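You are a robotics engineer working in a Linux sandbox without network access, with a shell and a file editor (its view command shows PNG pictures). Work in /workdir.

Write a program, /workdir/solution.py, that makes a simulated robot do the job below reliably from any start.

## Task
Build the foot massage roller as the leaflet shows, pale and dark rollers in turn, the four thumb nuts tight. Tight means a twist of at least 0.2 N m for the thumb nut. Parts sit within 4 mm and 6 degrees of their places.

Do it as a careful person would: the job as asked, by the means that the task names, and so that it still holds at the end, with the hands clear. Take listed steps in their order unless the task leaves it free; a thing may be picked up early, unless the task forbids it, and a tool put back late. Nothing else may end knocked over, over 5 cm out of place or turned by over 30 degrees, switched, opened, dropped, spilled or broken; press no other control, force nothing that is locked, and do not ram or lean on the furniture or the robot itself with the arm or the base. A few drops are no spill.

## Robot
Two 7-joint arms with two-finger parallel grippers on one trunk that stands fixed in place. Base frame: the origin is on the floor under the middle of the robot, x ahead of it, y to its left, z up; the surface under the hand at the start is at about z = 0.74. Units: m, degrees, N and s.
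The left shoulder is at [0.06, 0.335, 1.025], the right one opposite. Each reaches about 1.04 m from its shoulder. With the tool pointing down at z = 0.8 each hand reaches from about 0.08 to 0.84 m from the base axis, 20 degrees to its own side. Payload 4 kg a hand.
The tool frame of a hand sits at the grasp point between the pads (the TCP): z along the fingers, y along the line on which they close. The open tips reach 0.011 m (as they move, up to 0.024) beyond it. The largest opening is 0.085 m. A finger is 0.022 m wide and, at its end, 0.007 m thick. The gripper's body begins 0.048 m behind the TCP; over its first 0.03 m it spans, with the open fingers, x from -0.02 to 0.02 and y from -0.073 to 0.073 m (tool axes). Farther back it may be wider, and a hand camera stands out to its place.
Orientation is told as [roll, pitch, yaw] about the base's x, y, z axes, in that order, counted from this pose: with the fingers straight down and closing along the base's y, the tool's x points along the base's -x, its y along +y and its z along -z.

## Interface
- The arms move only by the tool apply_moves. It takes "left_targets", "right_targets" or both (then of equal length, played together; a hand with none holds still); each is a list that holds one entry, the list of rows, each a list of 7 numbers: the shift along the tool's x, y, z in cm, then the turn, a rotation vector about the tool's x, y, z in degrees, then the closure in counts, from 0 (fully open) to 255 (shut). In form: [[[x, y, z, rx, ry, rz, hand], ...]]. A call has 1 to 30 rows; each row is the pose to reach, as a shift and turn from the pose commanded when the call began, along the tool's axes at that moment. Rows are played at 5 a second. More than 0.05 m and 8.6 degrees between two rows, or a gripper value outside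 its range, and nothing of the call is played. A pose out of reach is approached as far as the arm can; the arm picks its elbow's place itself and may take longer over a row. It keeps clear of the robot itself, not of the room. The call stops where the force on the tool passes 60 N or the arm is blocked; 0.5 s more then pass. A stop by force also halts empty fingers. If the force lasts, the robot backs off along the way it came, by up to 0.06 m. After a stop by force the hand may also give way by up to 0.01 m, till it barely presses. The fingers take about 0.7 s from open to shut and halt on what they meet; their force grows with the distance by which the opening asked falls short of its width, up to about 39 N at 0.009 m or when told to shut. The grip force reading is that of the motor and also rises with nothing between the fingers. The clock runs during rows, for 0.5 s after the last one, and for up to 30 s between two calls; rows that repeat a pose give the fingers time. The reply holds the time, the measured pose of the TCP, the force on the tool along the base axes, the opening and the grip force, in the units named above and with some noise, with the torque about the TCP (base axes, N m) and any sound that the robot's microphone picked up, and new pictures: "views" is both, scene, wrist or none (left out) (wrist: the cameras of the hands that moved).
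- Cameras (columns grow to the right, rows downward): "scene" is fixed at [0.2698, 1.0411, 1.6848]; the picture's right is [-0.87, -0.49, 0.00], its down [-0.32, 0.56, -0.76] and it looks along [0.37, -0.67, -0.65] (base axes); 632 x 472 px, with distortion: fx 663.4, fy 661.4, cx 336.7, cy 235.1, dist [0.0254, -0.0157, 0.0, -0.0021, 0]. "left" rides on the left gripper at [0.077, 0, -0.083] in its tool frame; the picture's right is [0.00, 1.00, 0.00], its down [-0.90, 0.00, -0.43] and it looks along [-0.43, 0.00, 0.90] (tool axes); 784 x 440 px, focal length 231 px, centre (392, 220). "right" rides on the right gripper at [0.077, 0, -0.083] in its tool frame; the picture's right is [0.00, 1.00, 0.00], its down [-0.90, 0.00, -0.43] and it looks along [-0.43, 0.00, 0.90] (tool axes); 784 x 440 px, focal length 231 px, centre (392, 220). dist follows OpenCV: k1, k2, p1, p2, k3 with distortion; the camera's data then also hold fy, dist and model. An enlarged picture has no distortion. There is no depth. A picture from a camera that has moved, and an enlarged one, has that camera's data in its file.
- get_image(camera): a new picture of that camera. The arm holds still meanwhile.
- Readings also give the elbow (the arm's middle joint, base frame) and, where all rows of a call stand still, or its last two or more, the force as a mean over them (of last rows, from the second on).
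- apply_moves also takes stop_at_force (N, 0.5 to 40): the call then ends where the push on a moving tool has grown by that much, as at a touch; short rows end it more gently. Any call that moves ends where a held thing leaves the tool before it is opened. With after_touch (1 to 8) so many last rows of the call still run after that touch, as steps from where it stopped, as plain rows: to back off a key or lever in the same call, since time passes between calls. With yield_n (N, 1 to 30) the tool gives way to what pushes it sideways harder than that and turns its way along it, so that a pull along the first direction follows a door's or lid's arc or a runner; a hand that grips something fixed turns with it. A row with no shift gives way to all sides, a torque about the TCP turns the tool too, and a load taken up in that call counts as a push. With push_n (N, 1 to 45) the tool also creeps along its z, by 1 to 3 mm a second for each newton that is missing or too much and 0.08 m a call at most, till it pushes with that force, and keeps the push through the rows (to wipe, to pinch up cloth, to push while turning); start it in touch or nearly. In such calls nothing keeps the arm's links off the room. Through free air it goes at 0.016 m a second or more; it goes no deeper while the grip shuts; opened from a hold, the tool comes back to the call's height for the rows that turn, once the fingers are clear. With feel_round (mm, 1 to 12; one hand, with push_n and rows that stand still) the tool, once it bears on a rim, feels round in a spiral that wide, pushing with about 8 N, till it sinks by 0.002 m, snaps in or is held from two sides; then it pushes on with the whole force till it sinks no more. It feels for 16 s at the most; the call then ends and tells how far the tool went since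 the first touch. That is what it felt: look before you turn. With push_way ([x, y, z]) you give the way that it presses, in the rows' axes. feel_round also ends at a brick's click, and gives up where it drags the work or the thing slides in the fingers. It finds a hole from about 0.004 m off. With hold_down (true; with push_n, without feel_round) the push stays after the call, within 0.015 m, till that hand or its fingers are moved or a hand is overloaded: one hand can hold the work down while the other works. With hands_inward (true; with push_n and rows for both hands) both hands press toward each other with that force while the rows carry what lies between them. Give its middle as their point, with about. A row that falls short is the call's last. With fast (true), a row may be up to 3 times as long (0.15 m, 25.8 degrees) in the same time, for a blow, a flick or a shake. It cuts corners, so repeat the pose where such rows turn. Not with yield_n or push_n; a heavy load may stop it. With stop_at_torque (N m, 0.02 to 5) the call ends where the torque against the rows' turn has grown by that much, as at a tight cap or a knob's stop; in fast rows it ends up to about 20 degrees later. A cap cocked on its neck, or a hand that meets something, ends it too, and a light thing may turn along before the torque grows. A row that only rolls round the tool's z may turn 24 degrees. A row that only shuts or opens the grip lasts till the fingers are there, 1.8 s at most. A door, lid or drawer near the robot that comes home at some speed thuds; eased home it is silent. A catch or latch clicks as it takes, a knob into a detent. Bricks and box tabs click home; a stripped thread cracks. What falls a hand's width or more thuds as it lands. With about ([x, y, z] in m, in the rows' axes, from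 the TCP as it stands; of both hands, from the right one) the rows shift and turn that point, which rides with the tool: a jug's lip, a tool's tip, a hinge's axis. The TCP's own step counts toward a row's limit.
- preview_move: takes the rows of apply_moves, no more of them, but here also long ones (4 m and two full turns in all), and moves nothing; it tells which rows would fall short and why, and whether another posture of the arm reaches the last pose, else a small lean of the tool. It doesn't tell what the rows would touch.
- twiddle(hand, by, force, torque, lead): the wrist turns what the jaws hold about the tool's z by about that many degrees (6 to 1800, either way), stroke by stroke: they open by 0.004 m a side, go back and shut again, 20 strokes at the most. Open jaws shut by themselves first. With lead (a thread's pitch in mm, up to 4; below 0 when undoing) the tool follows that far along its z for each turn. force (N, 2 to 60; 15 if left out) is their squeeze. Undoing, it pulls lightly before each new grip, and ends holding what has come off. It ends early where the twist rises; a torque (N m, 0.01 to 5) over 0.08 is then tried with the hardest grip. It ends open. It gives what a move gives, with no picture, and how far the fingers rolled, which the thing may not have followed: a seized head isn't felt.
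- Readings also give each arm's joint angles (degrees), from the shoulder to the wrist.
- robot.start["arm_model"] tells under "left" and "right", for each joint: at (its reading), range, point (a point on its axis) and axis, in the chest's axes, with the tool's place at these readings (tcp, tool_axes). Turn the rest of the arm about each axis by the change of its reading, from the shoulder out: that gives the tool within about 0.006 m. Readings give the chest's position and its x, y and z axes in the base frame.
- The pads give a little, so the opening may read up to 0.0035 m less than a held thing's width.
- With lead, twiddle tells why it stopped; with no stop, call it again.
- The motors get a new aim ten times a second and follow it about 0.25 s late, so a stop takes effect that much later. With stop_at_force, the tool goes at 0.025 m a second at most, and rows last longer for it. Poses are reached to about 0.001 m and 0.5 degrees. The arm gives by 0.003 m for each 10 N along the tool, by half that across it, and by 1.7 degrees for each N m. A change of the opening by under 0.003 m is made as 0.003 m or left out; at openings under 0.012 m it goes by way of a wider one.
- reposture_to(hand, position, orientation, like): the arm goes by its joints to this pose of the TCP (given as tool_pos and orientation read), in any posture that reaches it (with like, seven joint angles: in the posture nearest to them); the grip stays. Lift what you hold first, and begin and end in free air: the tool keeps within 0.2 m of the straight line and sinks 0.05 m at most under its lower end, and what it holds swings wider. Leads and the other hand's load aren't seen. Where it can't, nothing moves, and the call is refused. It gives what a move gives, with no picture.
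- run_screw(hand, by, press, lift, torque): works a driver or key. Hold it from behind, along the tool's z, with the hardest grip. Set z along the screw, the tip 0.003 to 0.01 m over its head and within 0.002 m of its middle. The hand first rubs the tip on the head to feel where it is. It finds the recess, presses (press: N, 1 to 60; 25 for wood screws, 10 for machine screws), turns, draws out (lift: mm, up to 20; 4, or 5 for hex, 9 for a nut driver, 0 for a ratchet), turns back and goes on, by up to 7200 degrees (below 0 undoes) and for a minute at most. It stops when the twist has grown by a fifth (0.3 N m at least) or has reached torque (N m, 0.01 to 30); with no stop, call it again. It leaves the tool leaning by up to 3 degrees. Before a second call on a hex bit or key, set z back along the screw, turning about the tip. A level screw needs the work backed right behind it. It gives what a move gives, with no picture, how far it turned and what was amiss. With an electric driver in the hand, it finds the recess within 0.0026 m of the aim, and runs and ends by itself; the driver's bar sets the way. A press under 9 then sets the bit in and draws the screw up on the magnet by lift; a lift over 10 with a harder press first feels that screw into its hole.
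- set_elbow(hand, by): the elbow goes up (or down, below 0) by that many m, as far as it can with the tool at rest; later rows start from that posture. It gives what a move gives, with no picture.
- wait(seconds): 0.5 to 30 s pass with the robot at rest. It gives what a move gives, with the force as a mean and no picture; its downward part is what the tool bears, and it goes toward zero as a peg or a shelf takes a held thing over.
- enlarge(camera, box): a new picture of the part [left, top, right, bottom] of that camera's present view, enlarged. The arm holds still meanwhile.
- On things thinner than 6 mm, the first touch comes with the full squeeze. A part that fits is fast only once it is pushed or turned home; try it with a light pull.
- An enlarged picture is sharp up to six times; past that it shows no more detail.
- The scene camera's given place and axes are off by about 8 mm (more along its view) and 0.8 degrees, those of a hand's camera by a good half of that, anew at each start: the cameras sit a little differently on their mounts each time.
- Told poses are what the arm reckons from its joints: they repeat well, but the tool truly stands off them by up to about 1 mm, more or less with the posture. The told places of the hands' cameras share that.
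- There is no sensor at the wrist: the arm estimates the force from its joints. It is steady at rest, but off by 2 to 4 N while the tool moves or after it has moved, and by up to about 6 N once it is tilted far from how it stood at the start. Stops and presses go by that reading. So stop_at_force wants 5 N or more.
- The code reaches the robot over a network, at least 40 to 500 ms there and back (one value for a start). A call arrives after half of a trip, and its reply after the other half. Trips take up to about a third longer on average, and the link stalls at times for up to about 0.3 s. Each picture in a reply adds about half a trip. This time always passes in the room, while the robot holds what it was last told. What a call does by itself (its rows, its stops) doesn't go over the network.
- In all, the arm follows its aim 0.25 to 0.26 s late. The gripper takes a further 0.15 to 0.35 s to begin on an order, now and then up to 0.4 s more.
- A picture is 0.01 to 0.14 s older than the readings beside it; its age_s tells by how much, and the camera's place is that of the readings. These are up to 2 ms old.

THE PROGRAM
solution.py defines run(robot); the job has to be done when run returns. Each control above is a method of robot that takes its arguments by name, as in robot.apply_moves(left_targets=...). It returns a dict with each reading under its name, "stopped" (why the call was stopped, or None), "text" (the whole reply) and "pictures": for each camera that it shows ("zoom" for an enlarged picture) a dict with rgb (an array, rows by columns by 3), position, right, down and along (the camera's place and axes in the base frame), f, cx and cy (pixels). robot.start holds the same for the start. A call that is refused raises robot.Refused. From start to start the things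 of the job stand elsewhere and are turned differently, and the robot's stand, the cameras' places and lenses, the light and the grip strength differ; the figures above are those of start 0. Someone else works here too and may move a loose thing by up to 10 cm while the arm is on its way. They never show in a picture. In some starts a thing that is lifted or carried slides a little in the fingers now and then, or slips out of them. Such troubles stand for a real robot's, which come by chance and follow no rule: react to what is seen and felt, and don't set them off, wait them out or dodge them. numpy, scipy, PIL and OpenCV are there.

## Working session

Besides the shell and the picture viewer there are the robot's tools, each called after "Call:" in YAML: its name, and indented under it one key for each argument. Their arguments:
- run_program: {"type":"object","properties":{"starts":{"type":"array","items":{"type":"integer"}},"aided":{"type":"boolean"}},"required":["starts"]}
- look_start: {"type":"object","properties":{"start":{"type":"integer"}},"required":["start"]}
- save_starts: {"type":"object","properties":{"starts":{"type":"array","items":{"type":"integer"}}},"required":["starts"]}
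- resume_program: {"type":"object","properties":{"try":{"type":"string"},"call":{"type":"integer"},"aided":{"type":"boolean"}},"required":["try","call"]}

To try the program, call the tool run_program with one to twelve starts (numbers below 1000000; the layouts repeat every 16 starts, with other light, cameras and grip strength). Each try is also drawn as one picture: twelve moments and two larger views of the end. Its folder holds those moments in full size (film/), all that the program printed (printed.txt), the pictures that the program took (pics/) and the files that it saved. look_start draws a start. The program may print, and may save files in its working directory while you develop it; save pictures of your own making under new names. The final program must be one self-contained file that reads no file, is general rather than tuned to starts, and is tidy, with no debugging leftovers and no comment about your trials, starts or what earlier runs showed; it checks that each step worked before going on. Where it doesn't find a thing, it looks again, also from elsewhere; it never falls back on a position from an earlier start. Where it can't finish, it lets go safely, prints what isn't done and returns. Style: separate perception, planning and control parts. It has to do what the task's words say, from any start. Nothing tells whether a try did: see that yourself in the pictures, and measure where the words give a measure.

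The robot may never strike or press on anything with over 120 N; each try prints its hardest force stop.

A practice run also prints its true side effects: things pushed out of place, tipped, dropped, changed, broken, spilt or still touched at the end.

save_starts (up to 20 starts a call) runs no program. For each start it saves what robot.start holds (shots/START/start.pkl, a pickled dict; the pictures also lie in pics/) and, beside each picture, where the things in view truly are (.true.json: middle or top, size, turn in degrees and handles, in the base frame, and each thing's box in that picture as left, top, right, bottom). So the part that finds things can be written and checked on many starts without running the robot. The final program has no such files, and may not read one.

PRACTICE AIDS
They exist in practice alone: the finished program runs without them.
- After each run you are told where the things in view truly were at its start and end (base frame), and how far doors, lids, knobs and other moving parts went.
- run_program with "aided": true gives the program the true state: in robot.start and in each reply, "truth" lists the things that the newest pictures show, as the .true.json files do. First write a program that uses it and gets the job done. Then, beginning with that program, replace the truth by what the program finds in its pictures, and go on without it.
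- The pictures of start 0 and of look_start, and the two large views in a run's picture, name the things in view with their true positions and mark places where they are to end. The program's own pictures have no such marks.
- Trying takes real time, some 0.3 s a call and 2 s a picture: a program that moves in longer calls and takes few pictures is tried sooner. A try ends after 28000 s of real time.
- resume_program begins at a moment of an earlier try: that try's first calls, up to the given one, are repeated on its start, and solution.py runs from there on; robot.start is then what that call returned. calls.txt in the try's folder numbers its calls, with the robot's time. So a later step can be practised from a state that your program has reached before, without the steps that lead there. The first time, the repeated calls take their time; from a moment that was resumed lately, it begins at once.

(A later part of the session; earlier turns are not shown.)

```bash
cd /workdir; sed -n 200,245p src/b_see.py; cat src/c_plan.py
```

```text
    points, tangent, face, other_face = np.split(model[:, :12], 4, axis=1)
    radius, sort = model[:, 12:].T
    sight = part.to_local(view.eye) - points
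    two_sided = (sort == RIM) | (sort == HOLE)
    normals = unit(np.cross(tangent, sight))
    normals *= np.sign(dot(normals, other_face + face * ~two_sided[:, None]))[:, None]
    shown = np.where(two_sided, dot(face, sight) > 0, (dot(face, sight) > 0) != (dot(other_face, sight) > 0))
    points = part.to_world(points + normals * radius[:, None])
    shown &= view.shows(view.project(points)[None])[0] & (dot(unit(points - view.eye), view.axes[:, 2]) > 0.45)
    shown[shown] = ~behind(points[shown], view.eye, part, others)
    return points[shown], normals[shown] @ part.axes.T, sort[shown]


def in_sight(part, view, others):
    return len(outline(part, view, others)[0]) > 24


def find_edges(view, kind, pixels, across, sorts, span):
    """Searches across an outline for the edge in the picture: its offset in pixels, and a weight for it."""
    steps = np.arange(-np.ceil(span) - 3, np.ceil(span) + 3.1, 0.5)
    places = pixels[:, None] + across[:, None] * steps[:, None]
    sideways = 1.5 * across[:, None, ::-1] * [1, -1]
    profile = sum(view.colours(places + side * sideways) for side in (-1, 0, 1)) / 3
    inside, outside = profile[:, :-10], profile[:, 10:]
    slope = cv2.GaussianBlur(profile[:, 6:-4] - profile[:, 4:-6], (7, 1), 1.2)
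    slope /= np.linalg.norm(profile.mean(1), axis=1)[:, None, None]
    backdrop = unit(outside)
    lighter = dot(slope, backdrop)
    hue = np.linalg.norm(slope - lighter[..., None] * backdrop, axis=2)
    on_table = likeness("table", *view.tones(outside)) > 0.5
    if kind == "base":
        strength = hue * on_table
    else:
        strength = np.where((sorts >= HOLE)[:, None], -0.4 * lighter, np.hypot(hue, 0.25 * lighter))
    strength *= (likeness("table", *view.tones(inside)) < 0.5) | (view.tones(inside)[2] > 0.55)
    strength *= view.shows(places[:, :-10]) & view.shows(places[:, 10:])
    before, here, after = strength[:, :-2], strength[:, 1:-1], strength[:, 2:]
    peaks = here * ((here >= before) & (here >= after) & (before > 0) & (after > 0))
    best = np.argmax(peaks * np.exp(-0.7 * (steps[6:-6] / span) ** 2), 1)
    before, here, after, peak, clear = (
        values[np.arange(len(best)), best] for values in (before, here, after, peaks, on_table[:, 1:-1]))
    offset = steps[6:-6][best] + 0.25 * np.clip((after - before) / (2 * here - before - after + 1e-9), -1, 1)
    return offset, ramp(peak, 0.008, 0.025) * np.where(clear | (sorts >= HOLE), 1.0, 0.5)


def edge_terms(part, view, others, search):


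# --------------------------------------------------------------------------------------
# Planning
# --------------------------------------------------------------------------------------

LEFT, RIGHT = 1, -1
SHOULDER = np.array([0.06, 0.335, 1.025])
UPPER_ARM, FOREARM, WRIST_TO_TCP = 0.421, 0.314, 0.3095
WRIST_REACH, SPARE_REACH, LEAST_BEND = 0.722, 0.007, 11.0
CAMERA_PLACE = np.array([0.077, 0.0, -0.083])
FINGERS_DOWN = np.diag([-1.0, 1.0, -1.0])
TRAVEL = 0.865
LOOK_DOWN = 25.0
LEAST_YAW, MOST_YAW = 40.0, 240.0
SQUARE = -90.0
NUT_TIPPING, BAR_TIPPING = 68.0, 55.0


class Setback(Exception):
    """A step did not go as planned; place tells where to look."""

    def __init__(self, what, place=None):
        super().__init__(what)
        self.place = place


@dataclass(frozen=True, eq=False)
class Pose:
    """A pose of a TCP.

    The fingers lean by the pitch towards 'ahead', the side that bears the camera, and by the roll sideways.
    """

    point: np.ndarray
    yaw: float
    pitch: float
    roll: float = 0.0

    @property
    def angles(self):
        return np.array([self.yaw, self.pitch, self.roll])

    @property
    def axes(self):
        return Rotation.from_euler("ZXY", [self.yaw, self.roll, self.pitch], degrees=True).as_matrix() @ FINGERS_DOWN

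    def shifted(self, by):
        return replace(self, point=self.point + by)

    def at_height(self, z):
        return self.shifted((z - self.point[2]) * UP)

    def towards(self, other, share):
        point = self.point + share * (other.point - self.point)
        return Pose(point, *self.angles + share * (other.angles - self.angles))

    def wrist(self, side):
        """Where the wrist is, as seen from the shoulder."""
        return self.point - WRIST_TO_TCP * self.axes[:, 2] - SHOULDER * [1, side, 1]

    def bend(self, side):
        """By how much the hand is bent down from the forearm. Near 0 the wrist may flip over."""
        wrist = self.wrist(side)
        span, fingers = np.linalg.norm(wrist), self.axes[:, 2]
        at_wrist = np.arccos((span ** 2 + FOREARM ** 2 - UPPER_ARM ** 2) / (2 * span * FOREARM))
        slope = at_wrist - np.arcsin(wrist[2] / span)
        return np.degrees(np.arctan2(-fingers[2], fingers[:2] @ unit(wrist[:2])) - slope)

    def within_reach(self, side, stretch=0.0):
        raised = self.at_height(TRAVEL)
        return (max(np.linalg.norm(pose.wrist(side)) for pose in (self, raised)) < WRIST_REACH + stretch
                and raised.bend(side) > LEAST_BEND)


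def shoulder_span(points, side):
    """How far points lie from a shoulder as seen from above."""
    return np.linalg.norm((points - SHOULDER * [1, side, 1])[..., :2], axis=-1)


def ahead(yaw):
    return -spin(yaw)[:, 0]


def pose_of(point, axes, near_yaw):
    """The pose with such axes; a slight roll is dropped."""
    yaw, roll, pitch = Rotation.from_matrix(axes @ FINGERS_DOWN).as_euler("ZXY", degrees=True)
    return Pose(point, near_yaw + wrap(yaw - near_yaw), pitch, roll if abs(roll) > 1.5 else 0.0)


def home_pose(side):
    return Pose(np.array([0.48, 0.45 * side, 1.0]), 140.0 * side, 10.0)


def viewpoint(x, y, height, yaw, pitch=LOOK_DOWN):
    """The pose that puts a hand's camera so high over a point of the table."""
    pose = Pose(np.array([x, y, TABLE + height]), yaw, pitch)
    return pose.shifted(-pose.axes @ CAMERA_PLACE)


def survey_poses(side, sweep):
    """A row of views over one half of the table; each sweep looks from elsewhere."""
    x, height, first = ((0.70, 0.32, 0.47), (0.61, 0.28, 0.54), (0.77, 0.30, 0.42))[sweep]
    return [viewpoint(x, side * y, height, 180 * side) for y in np.linspace(first, 0.04, 4)]


def search_poses(side, place):
    """Views from all sides of a place."""
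    return [viewpoint(np.clip(place[0] + dx, 0.56, 0.78), place[1] + dy * side, 0.29, 180 * side)
            for dx, dy in ((0.0, -0.09), (-0.07, 0.0), (0.03, 0.0), (0.0, 0.09))]


def calibration_poses(side, base):
    """Views of the base with the hand turned and leant in many ways."""
    x, y, _ = base.centre
    poses = [viewpoint(x + dx, y + side * dy, height, side * yaw, pitch) for yaw, pitch, dx, dy, height in (
        (180, 25, -0.10, 0.06, 0.24), (135, 25, -0.12, 0.10, 0.24), (90, 25, -0.08, 0.12, 0.24),
        (100, 0, -0.12, 0.20, 0.22), (50, 0, -0.19, 0.16, 0.22), (5, 0, -0.22, 0.10, 0.22))]
    return [pose for pose in poses if pose.within_reach(side)]


@dataclass(frozen=True)
class Grip:
    """How a kind of part is held: the hand's pitch, the fingers' height over its foot, the TCP's offset along it."""

    pitch: float
    rise: float
    offset: float


GRIPS = {
    "bar": Grip(LOOK_DOWN, 0.006, 0.0),
    "rail": Grip(LOOK_DOWN, 0.002, 0.022),
    "pale": Grip(LOOK_DOWN, 0.007, -0.005),
    "dark": Grip(LOOK_DOWN, 0.007, -0.005),
    "nut": Grip(0.0, 0.003, 0.0),
}
TIPPING_GRIPS = {
    ("nut", ON_SIDE): Grip(0.0, 0.003, 0.005),
    ("nut", ON_HEAD): Grip(-15.0, 0.002, 0.003),
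    ("bar", ON_SIDE): Grip(0.0, 0.015, 0.0),
    ("bar", ON_HEAD): Grip(0.0, 0.022, 0.0),
    ("rail", ON_SIDE): Grip(LOOK_DOWN, 0.008, 0.0),
}


@dataclass(frozen=True)
class Grasp:
    """One way to take a part."""

    side: int
    grip: Grip
    yaw: float
    pitch: float
    shift: float = 0.0
    spare: float = 0.014

    def width(self, part):
        """How wide a part is between the fingers; a nut on its side may be taken by its faces."""
        return 2 * part.half[1 if abs(part.axes[:, 0] @ ahead(self.yaw)) > 0.7 or part.round else 0]

    def opening(self, part):
        return self.width(part) + self.spare

    def pose(self, part):
        grip = self.grip
        along = grip.offset + self.shift - 0.0003 * (self.pitch - grip.pitch)
        yaw = self.yaw if part.round else self.yaw + wrap(part.yaw - self.yaw, 90)
        way = ahead(yaw) if part.kind == "nut" else np.sign(part.axes[:, 0] @ ahead(yaw)) * part.axes[:, 0]
        lean = np.radians(self.pitch)
        height = grip.rise - part.half[2] + 0.024 * np.cos(lean) + 0.011 * np.sin(lean)
        return Pose(part.centre + along * way + height * UP, yaw, self.pitch)


@dataclass(frozen=True)
class Seat:
    """A place on the base for one part, with the hand that fills it and that hand's yaw when the base is square."""

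    name: str
    kind: str
    x: float
    y: float
    z: float
    side: int
    yaw: float

    def hand_yaw(self, base):
        return self.side * self.yaw + base.yaw - SQUARE

    def part_on(self, base):
        x, y, _ = base.to_world([self.x, self.y, 0.0])
        return Part(self.kind, np.array([x, y, self.z]), spin(self.hand_yaw(base) + 180))

    def has_seated(self, part, base):
        """Whether a part lies all the way down in this seat."""
        wanted = self.part_on(base)
        return (part.kind == self.kind and part.posture == UPRIGHT
                and np.linalg.norm(part.centre - wanted.centre) < 0.0035 and abs(part.top - wanted.top) < 0.004
                and (self.kind == "nut" or abs(wrap(part.yaw - wanted.yaw, 180)) < 4))

    def has_taken(self, part, base):
        """Whether a part is seated here, or is a nut that is on this stud at any height."""
        return self.has_seated(part, base) or (
            part.kind == self.kind == "nut" and self.part_on(base).distance(part.centre) < -0.005)

    def hand_pose(self, base):
        grip = GRIPS[self.kind]
        return Grasp(self.side, grip, self.hand_yaw(base), grip.pitch).pose(self.part_on(base))


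ROWS = (("far", STUD_Y), ("near", -STUD_Y))
SEATS = (
    *(Seat(f"{row} bar", "bar", 0.0, y, 0.773, LEFT, 90) for row, y in ROWS),
    *(Seat(f"pale roller in notch {i + 1}", "pale", NOTCHES[i], 0.0, 0.782, RIGHT, 180) for i in (0, 2, 4)),
    *(Seat(f"dark roller in notch {i + 1}", "dark", NOTCHES[i], 0.0, 0.782, RIGHT, 180) for i in (1, 3)),
    *(Seat(f"{row} rail", "rail", 0.0, y, 0.794, LEFT, 90) for row, y in ROWS),
    *(Seat(f"{row} {end} nut", "nut", -side * STUD_X, y, 0.807, side, 90)
      for end, side in (("left", LEFT), ("right", RIGHT)) for row, y in ROWS),
)


def studs_on(base):
    return [Part("stud", base.to_world([x, y, STUD_TIP - HALF["stud"][2] - base.centre[2]]), base.axes)
            for x, y in product((-STUD_X, STUD_X), (-STUD_Y, STUD_Y))]


def seats_within_reach(base, seats, stretch):
    return abs(base.yaw - SQUARE) < 12 and all(seat.hand_pose(base).within_reach(seat.side, stretch) for seat in seats)


def drawing_pose(base, side, floor):
    """The pose in which a hand pinches the near stud on its side, or the nut on it, above a height."""
    x, y, _ = base.to_world([-side * STUD_X, -STUD_Y - 0.004, 0.0])
    return Pose(np.array([x, y, max(STUD_TIP - 0.010, floor + 0.029)]), 180 * side + base.yaw - SQUARE, LOOK_DOWN)


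def base_path(base, goal, count=8):
    return [lying("base", *place) for place in np.linspace(
        (*base.centre[:2], base.yaw), (*goal.centre[:2], goal.yaw), count)]


@cache
def hand_cloud(opening):
    """Points all over the gripper, the wrist behind it and its camera, in tool axes."""
    wrist = np.array([[sx * 0.046, sy * 0.046, z] for z in (-0.10, -0.26) for sx, sy in product((-1, 1), repeat=2)])
    camera = np.array([[x, y, z] for z in (-0.065, -0.11) for x, y in product((0.04, 0.095), (-0.05, 0.05))])
    shares = np.linspace(0, 1, 5)[:, None, None]
    faces = [block[:4] + shares * (block[4:] - block[:4]) for block in [*gripper_blocks(opening), wrist, camera]]
    return np.vstack([(face + np.roll(face, step, 1)) / 2 for face in faces for step in (0, 1, 2)]).reshape(-1, 3)


def clearance(pose, opening, obstacles):
    """How far the hand stays from the obstacles when it comes straight down to a pose."""
    cloud = hand_cloud(opening) @ pose.axes.T + pose.point
    return min(np.maximum(thing.distance(cloud), cloud[:, 2] - thing.top).min() for thing in obstacles)


def grasp_for(part, side, obstacles, proper):
    """The best way for a hand to take a part, or None.

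    A proper grasp is one from which the part can be seated, or tipped towards upright.
    """
    grip = TIPPING_GRIPS[part.kind, part.posture] if proper and part.posture != UPRIGHT else GRIPS[part.kind]
    if part.round:
        yaws = np.arange(45.0, 226.0, 15.0)
    else:
        period = (360 if proper else 90) if part.kind == "nut" else 180
        yaws = [yaw for yaw in np.arange((side * part.yaw + 180) % period, MOST_YAW, period) if yaw >= LEAST_YAW]
    pitches = (grip.pitch,) if proper else (0.0, LOOK_DOWN, 40.0)
    shifts = (0.0, -0.025, 0.025, -0.075, 0.075, -0.11) if part.kind in BEAMS and not proper else (0.0,)
    lifts = (0.0, 0.0075) if part.kind in ROLLERS and not proper else (0.0,)
    obstacles = [thing for thing in obstacles if thing is not part]
    best, best_merit = None, -np.inf
    for yaw, pitch, shift, lift, spare in product(yaws, pitches, shifts, lifts, (0.014, 0.008)):
        grasp = Grasp(side, replace(grip, rise=grip.rise + lift), side * yaw, pitch, shift, spare)
        pose = grasp.pose(part)
        if not pose.within_reach(side):
            continue
        room = clearance(pose, grasp.opening(part), obstacles)
        oddness = 0.03 * abs(shift) + 1.5 * lift + 1e-4 * abs(pitch - grip.pitch) + 1e-5 * abs(yaw - 120)
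        merit = min(room, 0.008) + 0.6 * spare - oddness
        if room > 0.001 and merit > best_merit:
            best, best_merit = grasp, merit
    return best


def nut_tipping_pose(spot, side):
    """About the pose in which a hand lays a nut down on a spot, tipped by a quarter."""
    return Pose(np.array([*spot.centre[:2], TABLE + 0.02]), 90.0 * side, NUT_TIPPING)


def bar_tipping_spot(base, posture, shift=0.0):
    """A bar on the middle of the base's board, where there is room to tip it towards the robot."""
    x, y, _ = base.to_world([0.0, 0.005 - shift, 0.0])
    return lying("bar", x, y, base.yaw, base.top - TABLE, posture)


def bar_tipping_pose(pose, bar):
    """The pose of a hand that holds a lying bar, once it has tipped it beyond its balance on one edge."""
    edge_point = bar.to_world(-bar.half * [0, 1, 1])
    turn = Rotation.from_rotvec(BAR_TIPPING * bar.axes[:, 0], degrees=True).as_matrix()
    return pose_of(edge_point + turn @ (pose.point - edge_point), turn @ pose.axes, pose.yaw)


def toppling_pose(pose, rail, obstacles):
    """Where an open hand over a rail on its edge goes to push it over, to the side with more room."""
    ends = [pose.shifted(0.028 * way * rail.axes[:, 1]) for way in (-1, 1)]
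    return max(ends, key=lambda end: min(thing.distance(end.point) for thing in obstacles if thing is not rail))


class Scene:
    """What is known of the table: the base, the seats filled, the loose parts and the open ground."""

    MIDDLE, EXTENT, CELL = np.array([0.72, 0.03]), np.array([0.26, 0.62]), 0.005

    def __init__(self):
        self.base, self.filled, self.loose, self.cradles, self.room = None, [], [], [], None

    def built(self):
        return [self.base] + [seat.part_on(self.base) for seat in self.filled] if self.base else []

    def things(self):
        return self.built() + self.loose + self.cradles

    def beside_base(self):
        return [thing for thing in self.loose + self.cradles if self.base.distance(thing.centre) > 0]

    def obstacles(self):
        return self.things() + studs_on(self.base)

    def missing(self):
        """The kinds of which not all parts are accounted for."""
        kinds = [thing.kind for thing in self.things()]
        return [kind for kind, count in KIT.items() if kinds.count(kind) < count]

    def part_in(self, seat):
        return next((part for part in self.loose if seat.has_taken(part, self.base)), None)

    def next_parts(self, seat):
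        """The parts to deal with for a seat: those that have fallen on the base, else those of its kind, best first."""
        goal = seat.part_on(self.base).centre
        fallen = [part for part in self.loose if not part.lies_flat and self.base.spacing(part) < 0]
        return fallen or sorted((part for part in self.loose if part.kind == seat.kind),
                                key=lambda part: (part.lies_flat, np.linalg.norm(part.centre - goal)))

    def follow_base(self, views, seats=(), search=0.006):
        """Fits the base to the views, again once what is built on it has gone along, and tells whether they show it."""
        for _ in range(3):
            before = self.base.centre
            others = self.built() + [seat.part_on(self.base) for seat in seats] + self.beside_base()
            if not track(self.base, views, others, search=search):
                return False
            if np.linalg.norm(self.base.centre - before) < 0.002:
                break
        return True

    def find_base(self, views, middle, radius):
        """Looks for the base where it was, else within a radius."""
        if self.base and self.follow_base(nearest(views, self.base), search=0.010):
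            return
        yaw = self.base.yaw if self.base else SQUARE
        for guess in candidates("base", views, middle, radius, look="assembly" if self.filled else None):
            base = lying("base", *guess.centre[:2], yaw + wrap(guess.yaw - yaw, 180))
            if track(base, nearest(views, base), [seat.part_on(base) for seat in self.filled], search=0.010):
                self.base = base
                return

    def review(self, views, parts):
        """Forgets those of the parts that the views do not show any more, and refines the places of the others."""
        for part in parts:
            close, others = nearest(views, part), [thing for thing in self.things() if thing is not part]
            if part.kind == "nut" and part.foot < TABLE + 0.005:
                tell_nut_posture(part, close, others)
            elif part.kind in BEAMS and part.tilt < 1:
                tell_beam_posture(part, close, others)
            elif part.kind in ROLLERS and not part.lies_flat:
                tell_roller_slant(part, close, others)
            doubt = LYING if part.top < TABLE + 0.037 and part.tilt < 1 else ANYHOW
            if not track(part, close, others, doubt) or any(
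                    part.overlaps(thing) for thing in others if thing.kind == part.kind):
                self.loose.remove(part)

    def take_stock(self, views, middle, radius):
        """Adds the missing parts that the views show within a radius, unless they lie off the known ground."""
        for kind in self.missing():
            for part in discover(kind, views, middle, radius, self.things):
                if self.room is None or self.ground_at(part.rim()).max() > 0.01:
                    self.loose.append(part)
                if kind not in self.missing():
                    break

    def map_ground(self, views):
        """Notes the rest under the rollers, and how far each place lies from the table's edges and strange things."""
        if not self.cradles:
            self.cradles = [lying("cradle", *part.centre[:2], part.yaw) for part in self.loose
                            if part.kind in ROLLERS and part.foot > TABLE + CRADLE_LIFT / 2]
        grid = floor_plan(self.MIDDLE, self.EXTENT, self.CELL, TABLE)
        ground = bare_table(views, grid)
        for thing in self.things():
            ground |= thing.distance(grid) < 0.015
        ground = cv2.morphologyEx(ground.astype(np.uint8), cv2.MORPH_CLOSE, np.ones((5, 5)))
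        self.room = self.CELL * cv2.distanceTransform(np.pad(ground, 1), cv2.DIST_L2, 5)[1:-1, 1:-1]

    def ground_at(self, points):
        """How far points lie from the edges of the open ground."""
        cells = np.rint((points[..., :2] - self.MIDDLE + self.EXTENT) / self.CELL).astype(int)
        return self.room[tuple(np.clip(cells, 0, np.array(self.room.shape) - 1).T)]

    def ground_under(self, part):
        return self.ground_at(part.rim()).min()

    def base_goal(self, hemmed_in):
        """The nearest place for the base with all seats in reach, and room on the way and at a hemmed-in part."""
        fixed = [thing for thing in self.beside_base() if thing.kind != "nut"]

        def hinders(goal):
            there = [goal, *studs_on(goal), *(seat.part_on(goal) for seat in self.filled), *fixed]
            return bool(hemmed_in) and not any(grasp_for(hemmed_in, side, there, False) for side in (LEFT, RIGHT))

        def cost(goal):
            way = min((step.spacing(thing) for step in base_path(self.base, goal, 4)[1:] for thing in fixed), default=1)
            there = min([goal.spacing(thing) for thing in fixed] + [self.ground_under(goal)])
            return (np.linalg.norm(goal.centre - self.base.centre) - 2 * goal.centre[0]
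                    + 20 * max(0.008 - way, 0) + 3 * max(0.03 - there, 0) + 0.15 * hinders(goal))

        goals = [lying("base", x, y, SQUARE) for x, y in product((0.64, 0.65, 0.66), np.arange(-0.08, 0.1, 0.01))]
        return min((goal for goal in goals if seats_within_reach(goal, SEATS, -SPARE_REACH / 2)), key=cost)

    def nut_in_the_way(self, goal):
        """The nearest nut that the base would meet on its way, or that could not be taken from beside it."""
        way = base_path(self.base, goal)[1:]
        nuts = [part for part in self.beside_base() if part.kind == "nut"
                and (goal.spacing(part) < 0.015 or min(step.spacing(part) for step in way) < 0.008)]
        return min(nuts, key=lambda nut: nut.centre[0], default=None)

    def free_spots(self, part, side, kept_free, giver):
        """Yields places, nearest first, where one hand can lay a part, each with another's proper grasp there.

        A nut that is not upright needs room to be tipped, and to roll.
        """
        others = [thing for thing in self.obstacles() if thing is not part] + list(kept_free)
        grid = floor_plan(self.MIDDLE, self.EXTENT, 0.01, TABLE).reshape(-1, 3)
        to_tip = part.kind == "nut" and part.posture != UPRIGHT
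        room = 0.055 if to_tip else 0.02
        reach = WRIST_REACH + WRIST_TO_TCP * np.sin(np.radians(GRIPS[part.kind].pitch))
        grid = grid[(np.min([thing.distance(grid) for thing in others], 0) > part.half[1] + room)
                    & (self.ground_at(grid) > room)
                    & (np.maximum(shoulder_span(grid, side), shoulder_span(grid, giver)) < reach)]
        for x, y, _ in grid[np.argsort(np.linalg.norm(grid - part.centre, axis=1))]:
            spot = lying(part.kind, x, y, 0.0, posture=part.posture)
            turn = nut_tipping_pose(spot, side)
            if (self.ground_under(spot) > room - 0.002 and min(spot.spacing(thing) for thing in others) > 0.02
                    and (not to_tip or (turn.within_reach(side) and clearance(turn, 0.04, others) > 0.01))
                    and (grasp := grasp_for(spot, side, others, True))):
                yield spot, grasp

    def way_inboard(self, nut, side):
        """Places by which a nut gets from the table's edge to beside an end of the base, with no need to go high."""
        if self.ground_under(nut) > 0.08:
            return []
        along, across, _ = self.base.to_local(nut.centre)
        end = -side * max(-side * along, HALF["base"][0] + 0.05)
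        return [lying("nut", *self.base.to_world([end, y, 0.0])[:2], nut.yaw) for y in (across, -0.025)]

    def carrying_height(self, start, end, load):
        """The least height of the TCP at which the hand and its load (in tool axes) pass over all between two poses."""
        underside = load.rim() - load.half[2] * load.axes[:, 2]
        cloud = np.vstack([hand_cloud(0.03), underside, load.centre])
        poses = [start.towards(end, share) for share in np.linspace(0, 1, 40)]
        swept = np.vstack([cloud @ pose.axes.T + pose.point * [1, 1, 0] for pose in poses])
        tops = [thing.top - swept[thing.distance(swept) < 0.008, 2].min(initial=1.0) for thing in self.obstacles()]
        return max(tops + [TABLE - swept[:, 2].min()]) + (0.012 if load.kind == "nut" else 0.020)
```

```bash
cd /workdir; cat src/d_control.py
```

```text
# --------------------------------------------------------------------------------------
# Control
# --------------------------------------------------------------------------------------

READY_JOINTS = [-9, 30, -17, 80, 8, 71, 85]
OPENINGS = ((0.0, 0.0089, 0.0184, 0.0312, 0.0451, 0.0583, 0.0725, 0.0852), (255, 230, 200, 160, 120, 80, 40, 0))
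WIDE, SHUT = 0.085, 0.0
ROW_SHIFT, ROW_TURN, MOST_ROWS = 0.04, 7.0, 24


class Arm:
    """One arm with its gripper, its camera and the part that it holds."""

    def __init__(self, robot, side):
        self.robot, self.side, self.name = robot, side, "left" if side == LEFT else "right"
        self.camera, self.opening, self.strength = Camera(), WIDE, 0.0
        self.held, self.held_width = None, 0.0
        self.read(robot.start)
        self.camera_place = (robot.start["pictures"][self.name]["position"] - self.pose.point) @ self.axes

    def read(self, reply):
        """Takes over a reply's readings. The last joint tells how far round the hand is wound."""
        names = ("tool_pos", "orientation", "joint angles", "finger_gap", "gripper_force")
        point, angles, self.joints, self.gap, squeeze = (reply[f"{self.name}_{name}"] for name in names)
        self.strength = max(self.strength, squeeze)
        self.axes = Rotation.from_euler("xyz", angles, degrees=True).as_matrix() @ FINGERS_DOWN
        self.pose = pose_of(np.array(point), self.axes, self.side * (160 - self.joints[6]))
        self.reply, self.stopped = reply, reply.get("stopped")

    def rows(self, poses):
        """Rows for poses, told from the present one."""
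        closure = int(round(np.interp(self.opening, *OPENINGS)))
        return [[[*map(float, 100 * (pose.point - self.pose.point) @ self.axes),
                  *map(float, Rotation.from_matrix(self.axes.T @ pose.axes).as_rotvec(degrees=True)), closure]
                 for pose in poses]]

    def play(self, poses, look=False, **options):
        """Runs through poses in one call."""
        self.read(self.robot.apply_moves(
            **{f"{self.name}_targets": self.rows(poses)}, views="wrist" if look else "none", **options))
        if self.held and self.gap < self.held_width - 0.004:
            kind, self.held = self.held.kind, None
            raise Setback(f"the {kind} part slipped out", self.pose.point)
        if self.stopped and not options:
            raise Setback(f"the {self.name} arm stopped: {self.stopped}", self.pose.point)

    def way_to(self, pose, shift=ROW_SHIFT):
        turn = np.linalg.norm(pose.angles - self.pose.angles)
        count = int(max(np.linalg.norm(pose.point - self.pose.point) / shift, turn / ROW_TURN)) + 1
        return [self.pose.towards(pose, (index + 1) / count) for index in range(count)]

    def move(self, pose, look=False, shift=ROW_SHIFT):
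        """Goes straight to a pose through free air."""
        while len(way := self.way_to(pose, shift)) > MOST_ROWS:
            self.play(way[:MOST_ROWS])
        self.play(way + way[-1:] * look, look)
        if np.linalg.norm(pose.point - self.pose.point) > 0.01 or abs(wrap(pose.yaw - self.pose.yaw)) > 5:
            raise Setback(f"the {self.name} arm fell short", pose.point)

    def rise(self):
        """Comes up to the height of travel, and out of a posture in which the wrist has flipped over."""
        if abs(self.joints[4]) > 90 or self.joints[5] < -5:
            self.get_ready()
        elif self.pose.point[2] < TRAVEL - 0.003:
            self.move(self.pose.at_height(TRAVEL))

    def travel(self, pose, look=False):
        """Goes to a pose at or above the height of travel, rising first."""
        self.rise()
        self.move(pose, look)

    def look_from(self, pose):
        self.travel(pose, look=True)
        return self.view()

    def descend(self, pose, force, look=False):
        """Goes slowly to a pose, and tells whether it met something before."""
        for _ in range(3):
            height = self.pose.point[2]
            self.play(self.way_to(pose, 0.004)[-30:], look, stop_at_force=force)
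            if not self.stopped or self.pose.point[2] > height - 0.001:
                break
        return bool(self.stopped)

    def settle(self, pose, look=False):
        """Takes out what is left between the hand and a pose close by."""
        for _ in range(3):
            if np.linalg.norm((pose.point - self.pose.point)[:2]) < 0.00035 and abs(pose.yaw - self.pose.yaw) < 0.15:
                break
            self.play([self.pose.towards(pose, 0.7)])
        if look:
            self.play([self.pose], look)

    def press_down(self, feel, look=False):
        """Presses the held part straight down; with feel, it also feels round until the part sinks."""
        options = {"feel_round": 3} if feel else {}
        self.play([self.pose] * (2 if feel else 20), look, push_n=6, push_way=[*map(float, -UP @ self.axes)], **options)

    def set_fingers(self, opening, look=False):
        self.opening = opening
        self.play([self.pose] * 3, look)

    def let_go(self, spare):
        self.held = None
        self.set_fingers(self.held_width + spare)

    def run_down(self, by, torque, pitch):
        """Turns a nut on by strokes, as far as one call takes it or until it bears the torque."""
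        self.held = None
        self.read(self.robot.twiddle(hand=self.name, by=by, force=15, torque=torque, lead=pitch))
        self.opening = max(self.gap, 0.038)

    def wring(self):
        """Turns a nut on with the hardest grip, and tells whether it stood so fast that its knurls parted the fingers.

        That takes more twist than counts as tight, and is told more surely than the torque.
        """
        self.set_fingers(SHUT)
        if abs(self.gap - 2 * HALF["nut"][0]) > 0.003:
            raise Setback("the fingers have lost the nut", self.pose.point)
        gaps = []
        for _ in range(12):
            self.play([replace(self.pose, yaw=self.pose.yaw - 5)] * 2)
            gaps.append(self.gap)
        self.set_fingers(0.038)
        return (gaps - np.minimum.accumulate(gaps)).max() > 0.0003

    def get_ready(self):
        """Brings the arm into the posture that all moves start from."""
        home = home_pose(self.side)
        self.play(self.way_to(self.pose.at_height(max(self.pose.point[2], home.point[2]))))
        with suppress(self.robot.Refused):
            self.read(self.robot.reposture_to(hand=self.name, position=[0.5, 0.38 * self.side, home.point[2]],
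                                              orientation=[0, 0, 90 * self.side], like=READY_JOINTS))
        self.move(home)

    def go_home(self):
        home = home_pose(self.side)
        if np.linalg.norm(home.point - self.pose.point) > 0.02:
            self.travel(home)

    def withdraw(self):
        """Goes high up and aside, with the work in view."""
        self.travel(survey_poses(self.side, 0)[0])

    def view(self):
        """The picture that came with the last move."""
        gripper = [block @ self.axes.T + self.pose.point for block in gripper_blocks(self.gap)]
        eye = self.pose.point + self.axes @ self.camera_place
        return View(self.camera, self.reply["pictures"][self.name], eye, gripper)

    @property
    def load(self):
        """The held part as it lies in the room."""
        centre = self.pose.point + self.axes @ self.held.centre
        return replace(self.held, centre=centre, axes=self.axes @ self.held.axes)

    @load.setter
    def load(self, part):
        self.held = replace(part, centre=(part.centre - self.pose.point) @ self.axes, axes=self.axes.T @ part.axes)

    def pose_to_put(self, target, yaw, lift=0.0):
        """The pose with about that yaw in which the held part lies on a target, or so high above it."""
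        if target.kind == "nut":
            pitch = round(self.pose.pitch / 5) * 5 if target.posture == self.held.posture else NUT_TIPPING
            pose = Pose(target.centre, yaw, pitch)
        else:
            yaw += wrap(target.yaw - yaw, 180)
            pose = pose_of(target.centre, spin(yaw + 180 * (self.held.axes[0, 0] > 0)) @ self.held.axes.T, yaw)
        return pose.shifted(lift * UP - pose.axes @ self.held.centre)


def move_together(arms, ways, **options):
    """Plays a list of poses with each arm, side by side."""
    targets = {f"{arm.name}_targets": arm.rows(way) for arm, way in zip(arms, ways)}
    reply = arms[0].robot.apply_moves(**targets, views="none", **options)
    for arm in arms:
        arm.read(reply)
    if reply["stopped"]:
        raise Setback(f"the arms stopped: {reply['stopped']}")
```

```bash
cd /workdir; cat src/e_job.py
```

```text
# --------------------------------------------------------------------------------------
# The job
# --------------------------------------------------------------------------------------

IN_HAND = np.array([0.001, 0.0005, 0.005, 1e-5, 0.05, 0.005])
ATTEMPTS = 7
NUT_TORQUE, NUT_PITCH, NUT_SINK = 0.35, 1.0, 0.0033
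FIRM_GRIP = 30.0


class Job:
    """Fills the base's seats in the leaflet's order, checking each and mending what goes wrong."""

    def __init__(self, robot):
        self.robot, self.scene, self.calibrated = robot, Scene(), False
        self.arms = {side: Arm(robot, side) for side in (LEFT, RIGHT)}

    def arm(self, side):
        """The arm of that side, with the other one out of its way."""
        self.arms[-side].go_home()
        return self.arms[side]

    def still_to_do(self):
        return [seat for seat in SEATS if seat not in self.scene.filled]

    # Finding the parts

    def sweep(self, number):
        views = []
        for side in self.arms:
            arm = self.arm(side)
            arm.opening = WIDE
            seen = [arm.look_from(pose) for pose in survey_poses(side, number)]
            if arm.camera.table is None:
                arm.camera.table = table_colour(seen)
            views += seen
        return views

    def calibrate(self, views):
        """Finds the base, and from views of it the error of both cameras."""
        scene = self.scene
        for guess in candidates("base", views, scene.MIDDLE, scene.EXTENT)[:1]:
            for side in (RIGHT, LEFT):
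                arm = self.arm(side)
                own = [view for view in views if view.camera is arm.camera]
                own += [arm.look_from(pose) for pose in calibration_poses(side, guess)]
                fit([guess], own, search=0.016, calibrate=True)
                arm.camera.margin = 0.002
                fit([guess], own, search=0.004, calibrate=True)
                if support(guess, own) < 0.6:
                    arm.camera.error = np.zeros(6)
                    return False
            return True
        return False

    def survey(self):
        """Looks for all parts, sweeping the table from up to three lines of sight."""
        scene, all_views = self.scene, []
        for number in range(3):
            views = self.sweep(number)
            self.calibrated = self.calibrated or self.calibrate(views)
            if not self.calibrated:
                continue
            scene.find_base(views, scene.MIDDLE, scene.EXTENT)
            scene.review(views, [] if all_views else list(scene.loose))
            scene.take_stock(views, scene.MIDDLE, scene.EXTENT)
            all_views += views
            if scene.base and not scene.missing():
                break
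        if not scene.base:
            raise Setback("the base is not to be found")
        scene.map_ground(all_views)

    def look_around(self, place):
        """Checks the parts near a place, and looks for the missing ones there."""
        scene, radius = self.scene, np.array([0.2, 0.2])
        arm = self.arm(LEFT if place[1] > 0 else RIGHT)
        arm.opening = WIDE
        views = [arm.look_from(pose) for pose in search_poses(arm.side, place)]
        if scene.base.distance(place) < 0.08:
            scene.find_base(views, scene.base.centre[:2], radius)
        scene.review(views, [part for part in scene.loose if part.distance(place) < 0.12])
        scene.take_stock(views, place[:2], radius)

    def recover(self, setback):
        """Empties the hands and brings what is known of the table up to date."""
        for arm in self.arms.values():
            self.empty_hand(arm)
        if setback.place is not None:
            self.look_around(setback.place)
        if setback.place is None or self.scene.missing():
            self.survey()

    def empty_hand(self, arm):
        if arm.held:
            arm.rise()
            self.put_down(arm, arm.side)
        elif arm.opening == SHUT:
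            arm.set_fingers(arm.gap + 0.010)
        arm.rise()

    # Taking and moving loose parts

    def confirm(self, arm, part, search=0.006):
        """Makes sure from the arm's last picture that a part lies where it was, and refines its place."""
        view, others = arm.view(), self.scene.things()
        if in_sight(part, view, others) and not track(part, [view], others, search=search) and part.lies_flat:
            raise Setback(f"the {part.kind} part is not where it was", part.centre)
        if part.kind == "nut" and part.foot < TABLE + 0.005 and in_sight(part, view, others):
            before = replace(part)
            tell_nut_posture(part, [view], others)
            if part.posture != before.posture or (not part.round and part.axes[:, 0] @ before.axes[:, 0] < 0.7):
                raise Setback("the nut lies otherwise than it seemed", part.centre)

    def pick(self, part, grasp):
        """Comes down on a part in stages, looking at each, and grips it."""
        arm = self.arm(grasp.side)
        arm.opening = grasp.opening(part)
        arm.travel(grasp.pose(part).at_height(max(TRAVEL, part.top + 0.05)), look=True)
        self.confirm(arm, part)
        arm.move(grasp.pose(part).shifted((2 * part.half[2] + 0.006) * UP), look=True, shift=0.02)
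        self.confirm(arm, part)
        if arm.descend(grasp.pose(part), 12, look=True):
            raise Setback(f"the fingers met something at the {part.kind} part", part.centre)
        self.confirm(arm, part, 0.003)
        arm.settle(grasp.pose(part))
        arm.set_fingers(SHUT, look=True)
        if abs(arm.gap - grasp.width(part)) > 0.003:
            raise Setback(f"the fingers did not shut on the {part.kind} part", part.centre)
        forward = ahead(arm.pose.yaw)
        if part.round:
            part.axes = spin(arm.pose.yaw + 180)
        elif part.posture != ON_SIDE and part.axes[:, 0] @ forward < 0:
            part.axes = part.axes @ spin(180)
        track(part, [arm.view()], self.scene.things(), search=0.002)
        self.scene.loose.remove(part)
        arm.load, arm.held_width = part, grasp.width(part)

    def check_load(self, arm):
        """Sees from the arm's last picture how the held part has slid."""
        load, view = arm.load, arm.view()
        if track(load, [view], (), IN_HAND, 0.005) and picture_shift(arm.load, load, view) > 1.5:
            arm.load = load

    def carry(self, arm, target, yaw, foot):
        """Lifts the held part, and brings it over a target with its foot at some height or more."""
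        end = arm.pose_to_put(target, yaw, foot - target.foot)
        height = max(end.point[2], self.scene.carrying_height(arm.pose, end, arm.held))
        arm.move(arm.pose.at_height(max(height, arm.pose.point[2])), shift=0.02)
        arm.move(end.at_height(height), look=True)

    def place_to_lay(self, arm, taker, kept_free):
        """The nearest free spot, and the yaw, for an arm to lay its load where the taker, or else itself, gets it."""
        for side in dict.fromkeys((taker, arm.side)):
            for spot, grasp in self.scene.free_spots(arm.load, side, kept_free, arm.side):
                if spot.kind == "nut" and spot.posture != UPRIGHT:
                    facing = arm.side * (arm.load.yaw + 180 - arm.pose.yaw)
                    yaws = [90 if LEAST_YAW < (90 + facing) % 360 < MOST_YAW else 230]
                else:
                    yaws = [grasp.yaw * side, 90, 180] if spot.round else [180]
                for yaw in yaws:
                    pose = arm.pose_to_put(spot, arm.side * yaw)
                    if pose.within_reach(arm.side) and clearance(pose, arm.gap + 0.010, self.scene.obstacles()) > 0.001:
                        return spot, arm.side * yaw
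        raise Setback("there is no free place on the table")

    def put_down(self, arm, taker, kept_free=(), tipped=False):
        """Lays the held part on the table; a nut may be tipped towards upright by a quarter as well."""
        spot, yaw = self.place_to_lay(arm, taker, kept_free)
        self.carry(arm, spot, yaw, TABLE)
        self.check_load(arm)
        spot = lying(spot.kind, *spot.centre[:2], arm.load.yaw, posture=spot.posture - tipped)
        if tipped:
            arm.move(arm.pose_to_put(spot, yaw, 0.015))
        arm.descend(arm.pose_to_put(spot, yaw, -0.001), 9)
        arm.let_go(0.010)
        self.scene.loose.append(spot)

    def tip_bar(self, arm):
        """Stands the held bar on one edge on the base's board, and lets it sink onto its next face."""
        base = self.scene.base
        spot = bar_tipping_spot(base, arm.held.posture)
        yaw = arm.side * 180 + (-90 if arm.held.axes[0, 0] > 0 else 90)
        self.carry(arm, spot, yaw, STUD_TIP + 0.01)
        pose = bar_tipping_pose(arm.pose_to_put(spot, yaw), spot)
        arm.move(pose.shifted(0.015 * UP), shift=0.01)
        arm.descend(pose.shifted(-0.001 * UP), 9)
        arm.let_go(0.004)
        arm.move(pose.shifted(0.002 * UP - 0.03 * spot.axes[:, 1]), shift=0.004)
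        self.scene.loose.append(bar_tipping_spot(base, spot.posture - 1, spot.half[1] + spot.half[2]))
        arm.rise()
        self.look_around(spot.centre)

    def topple_rail(self, arm):
        """Sets the held rail on its edge on the table, and pushes it over with one finger."""
        self.put_down(arm, arm.side)
        rail = self.scene.loose[-1]
        arm.opening = 0.04
        arm.move(arm.pose.shifted((0.016 - TIPPING_GRIPS["rail", ON_SIDE].rise) * UP), shift=0.002)
        arm.move(toppling_pose(arm.pose, rail, self.scene.obstacles()), shift=0.003)
        self.scene.loose.remove(rail)
        arm.rise()
        self.look_around(rail.centre)

    def relocate(self, part, side, kept_free=()):
        """Moves a part to a free place where a hand can take it, or one step nearer to lying upright.

        At need a finger goes in between two rollers, or the base is drawn aside.
        """
        tumbled, everything = part.posture != UPRIGHT, self.scene.obstacles()
        unyielding = [thing for thing in everything if thing.kind not in ROLLERS or part.kind not in ROLLERS]
        for obstacles, proper, mover in product((everything, unyielding), (True, False), (side, -side)):
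            if grasp := grasp_for(part, mover, obstacles, proper):
                self.pick(part, grasp)
                if proper and tumbled and part.kind in BEAMS:
                    return (self.tip_bar if part.kind == "bar" else self.topple_rail)(self.arms[mover])
                return self.put_down(self.arms[mover], mover if tumbled else side, kept_free, proper and tumbled)
        if part.kind != "nut" and part.lies_flat and self.scene.base.spacing(part) < 0.04:
            self.move_base(part)
        raise Setback(f"the {part.kind} part cannot be taken where it lies")

    def fetch(self, seat):
        """Takes a part for a seat: the nearest that lies well, else one that is moved first."""
        for _ in range(8):
            if not (parts := self.scene.next_parts(seat)):
                break
            for part in parts:
                fits = part.kind == seat.kind and part.posture == UPRIGHT and (part.lies_flat or part.kind in BEAMS)
                if fits and (grasp := grasp_for(part, seat.side, self.scene.obstacles(), True)):
                    return self.pick(part, grasp)
            self.relocate(parts[0], seat.side)
        raise Setback(f"no {seat.kind} part is at hand")

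    # Bringing the base within reach

    def draw_base(self, goal):
        """Pinches the two near studs above what is built on them, and slides the base to a goal."""
        base, arms = self.scene.base, list(self.arms.values())
        floor = max(thing.top for thing in self.scene.built() if thing.kind != "nut")
        for height in (TRAVEL, STUD_TIP + 0.036):
            for arm in arms:
                arm.opening = 0.04
                arm.move(drawing_pose(base, arm.side, floor).at_height(height), look=True)
                self.confirm(arm, base)
        for arm in arms:
            if arm.descend(drawing_pose(base, arm.side, floor), 12):
                raise Setback("the fingers met something at a stud", base.centre)
        for arm in arms:
            arm.opening = SHUT
        move_together(arms, [[arm.pose] * 5 for arm in arms])
        if any(arm.gap < 0.003 for arm in arms):
            raise Setback("the fingers did not shut on the studs", base.centre)
        path = base_path(base, goal, 20)
        move_together(arms, [[drawing_pose(step, arm.side, floor) for step in path] for arm in arms])
        self.scene.base = goal
        for arm in arms:
            arm.opening = arm.gap + 0.016
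        move_together(arms, [[arm.pose] * 3 for arm in arms])
        for arm in arms:
            arm.move(arm.pose.at_height(TRAVEL + 0.02), look=True)
        self.confirm(arms[-1], goal)

    def move_base(self, hemmed_in=None):
        """Clears the way, and draws the base to where all seats are in reach and there is room round it."""
        scene = self.scene
        goal = scene.base_goal(hemmed_in)
        while nut := scene.nut_in_the_way(goal):
            self.relocate(nut, LEFT if nut.centre[1] > goal.centre[1] else RIGHT, base_path(scene.base, goal))
        for arm in self.arms.values():
            arm.go_home()
        self.draw_base(goal)

    # Filling the seats

    def seated(self, seat, views):
        """The part that the views show in a seat, if it sits well there; else None."""
        part = seat.part_on(self.scene.base)
        others = [thing for thing in self.scene.things() if thing.kind != part.kind or not thing.overlaps(part)]
        return part if track(part, views, others, SEATED, 0.004) and seat.has_seated(part, self.scene.base) else None

    def inspect(self, arm, seat):
        """Views over a seat with the empty hand, from which the base's place is refined."""
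        base, outward = self.scene.base, np.sign([seat.x, seat.y, 1.0])
        if seat.kind in BEAMS:
            shifts = np.array([[-0.12, 0.02, 0.0], [-0.08, -0.09, 0.0], [0.0, 0.02, -0.01]]) * [1, outward[1], 1]
        elif seat.kind in ROLLERS:
            shifts = [[0.0, -0.11, 0.02], [0.08, -0.06, 0.01], [0.0, 0.0, 0.0]]
        else:
            shifts = [[0.09 * outward[0], -0.03, 0.0], [0.0, 0.0, -0.01]]
        pose = seat.hand_pose(base).at_height(TRAVEL + 0.01)
        arm.opening = 0.06
        views = [arm.look_from(pose.shifted(base.axes @ shift)) for shift in shifts]
        if not self.scene.follow_base(views, [seat]):
            raise Setback("the base is not where it was", base.centre)
        return views

    def aim(self, arm, seat):
        """Where a seat's part has to go, as the arm that will set it sees it."""
        scene = self.scene
        views = self.inspect(arm, seat)
        target = seat.part_on(scene.base)
        if seat.kind in ROLLERS:
            bars = [self.seated(bar, views) for bar in SEATS if bar.kind == "bar"]
            if all(bars):
                middle = (bars[0].centre + bars[1].centre) / 2
                target.centre = target.centre + (middle - scene.base.centre) * [1, 1, 0]
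        return target

    def base_stays(self, arm):
        """Makes sure from the arm's last picture that the base has not moved since it was aimed at."""
        base = replace(self.scene.base)
        others = self.scene.things()[1:] + [arm.load]
        view = arm.view()
        if in_sight(base, view, others) and not (track(base, [view], others, RESTING, 0.003)
                                                 and np.linalg.norm(base.centre - self.scene.base.centre) < 0.002):
            raise Setback("the base has moved", base.centre)

    def press_home(self, arm, target, margins):
        """Presses the held part into its seat, then feels for it, once for each margin by which it is too high."""
        for attempt, margin in enumerate(margins):
            if arm.load.centre[2] > target.centre[2] + margin:
                arm.press_down(feel=attempt > 0)
        if arm.load.centre[2] > target.centre[2] + 0.012:
            raise Setback(f"the {target.kind} part does not go down into its seat", target.centre)

    def set_beam(self, arm, target, yaw):
        """Threads a bar or rail onto two studs and takes it down to its seat."""
        self.carry(arm, target, yaw, STUD_TIP + 0.02)
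        self.base_stays(arm)
        self.check_load(arm)
        over = STUD_TIP + 0.005 - target.foot
        arm.move(arm.pose_to_put(target, yaw, over), look=True, shift=0.01)
        self.check_load(arm)
        arm.settle(arm.pose_to_put(target, yaw, over))
        arm.descend(arm.pose_to_put(target, yaw, -0.003), 9)
        self.press_home(arm, target, (0.002, 0.004, 0.004, 0.006, 0.006))
        arm.let_go(0.008)

    def set_roller(self, arm, target, yaw):
        """Lowers a roller between the bars until its axle lies in the notches."""
        self.carry(arm, target, yaw, STUD_TIP + 0.01)
        self.base_stays(arm)
        self.check_load(arm)
        arm.move(arm.pose_to_put(target, yaw, 0.026), shift=0.01)
        arm.settle(arm.pose_to_put(target, yaw, 0.026))
        arm.descend(arm.pose_to_put(target, yaw, -0.003), 7)
        self.press_home(arm, target, (0.008, 0.008, 0.008))
        arm.let_go(0.010)

    def set_nut(self, arm, target, yaw):
        """Puts a nut on its stud's tip, so that it sinks onto the thread."""
        for place in self.scene.way_inboard(arm.load, arm.side):
            if arm.pose_to_put(place, arm.pose.yaw).within_reach(arm.side):
                self.carry(arm, place, arm.pose.yaw, TABLE)
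        self.carry(arm, target, yaw, STUD_TIP + 0.025)
        self.base_stays(arm)
        self.check_load(arm)
        if arm.load.tilt > 4 or arm.held.centre[2] > 0.0235 or np.hypot(*arm.held.centre[:2]) > 0.0015:
            raise Setback("the nut has slid in the fingers", target.centre)
        on_tip = STUD_TIP - target.foot
        arm.move(arm.pose_to_put(target, yaw, on_tip + 0.004), shift=0.01)
        arm.settle(arm.pose_to_put(target, yaw, on_tip + 0.004))
        arm.descend(arm.pose_to_put(target, yaw, on_tip - NUT_SINK - 0.003), 6, look=True)
        self.check_load(arm)
        if arm.load.foot > STUD_TIP - 0.002:
            arm.press_down(feel=True, look=True)
            self.check_load(arm)
        if arm.load.foot > STUD_TIP - 0.002:
            raise Setback("the nut does not find its stud", target.centre)

    def bring(self, arm, seat):
        """Fetches a part and sets it into a seat. A nut is left in the fingers."""
        target = self.aim(arm, seat)
        self.fetch(seat)
        set_part = self.set_beam if seat.kind in BEAMS else self.set_roller if seat.kind in ROLLERS else self.set_nut
        set_part(arm, target, seat.hand_yaw(self.scene.base))
        self.scene.loose.append(target)
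        return target

    def tighten(self, arm, seat):
        """Runs a nut down its stud until it stands fast in several hard turns on end; a weak grip takes more."""
        if not arm.held:
            self.inspect(arm, seat)
        pose = seat.hand_pose(self.scene.base).shifted(0.0015 * UP)
        if not arm.held:
            arm.opening = 0.04
            arm.move(pose.at_height(TRAVEL - 0.01))
            if arm.descend(pose, 12):
                raise Setback("the fingers met something at the nut", pose.point)
        for _ in range(7):
            arm.run_down(1080, NUT_TORQUE, NUT_PITCH)
            for _ in range(2 if arm.strength > FIRM_GRIP else 6):
                arm.move(replace(pose, point=arm.pose.point).at_height(pose.point[2]))
                if not arm.wring():
                    break
            else:
                return
        raise Setback(f"the {seat.name} does not come tight", pose.point)

    def fill(self, seat):
        """Brings a part unless the seat has taken one already, twists a nut tight, and checks the outcome."""
        scene, arm = self.scene, self.arm(seat.side)
        part = scene.part_in(seat)
        seen_seated = part and seat.has_seated(part, scene.base)
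        part = part or self.bring(arm, seat)
        if seat.kind == "nut":
            self.tighten(arm, seat)
        if not seen_seated and not self.seated(seat, self.inspect(arm, seat)):
            raise Setback(f"the {seat.name} does not sit in its place", part.centre)
        scene.loose.remove(part)
        scene.filled.append(seat)

    def build(self):
        for arm in self.arms.values():
            arm.get_ready()
        self.survey()
        setback, failures = None, 0
        while self.still_to_do() and failures < ATTEMPTS:
            try:
                if setback:
                    self.recover(setback)
                if not seats_within_reach(self.scene.base, self.still_to_do(), SPARE_REACH):
                    self.move_base()
                self.fill(self.still_to_do()[0])
                setback, failures = None, 0
            except (Setback, self.robot.Refused) as trouble:
                setback, failures = trouble if isinstance(trouble, Setback) else Setback(trouble), failures + 1
                print(f"{self.still_to_do()[0].name}: {trouble}")

    def retire(self):
        for arm in self.arms.values():
            for step in (self.empty_hand, Arm.withdraw):
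                with suppress(Setback, self.robot.Refused):
                    step(arm)


def run(robot):
    job = Job(robot)
    try:
        job.build()
    except (Setback, robot.Refused) as trouble:
        print(f"Stopped: {trouble}")
    job.retire()
    left_over = [seat.name for seat in job.still_to_do()]
    print(f"Not done: {', '.join(left_over)}." if left_over else "The foot massage roller is built.")
```

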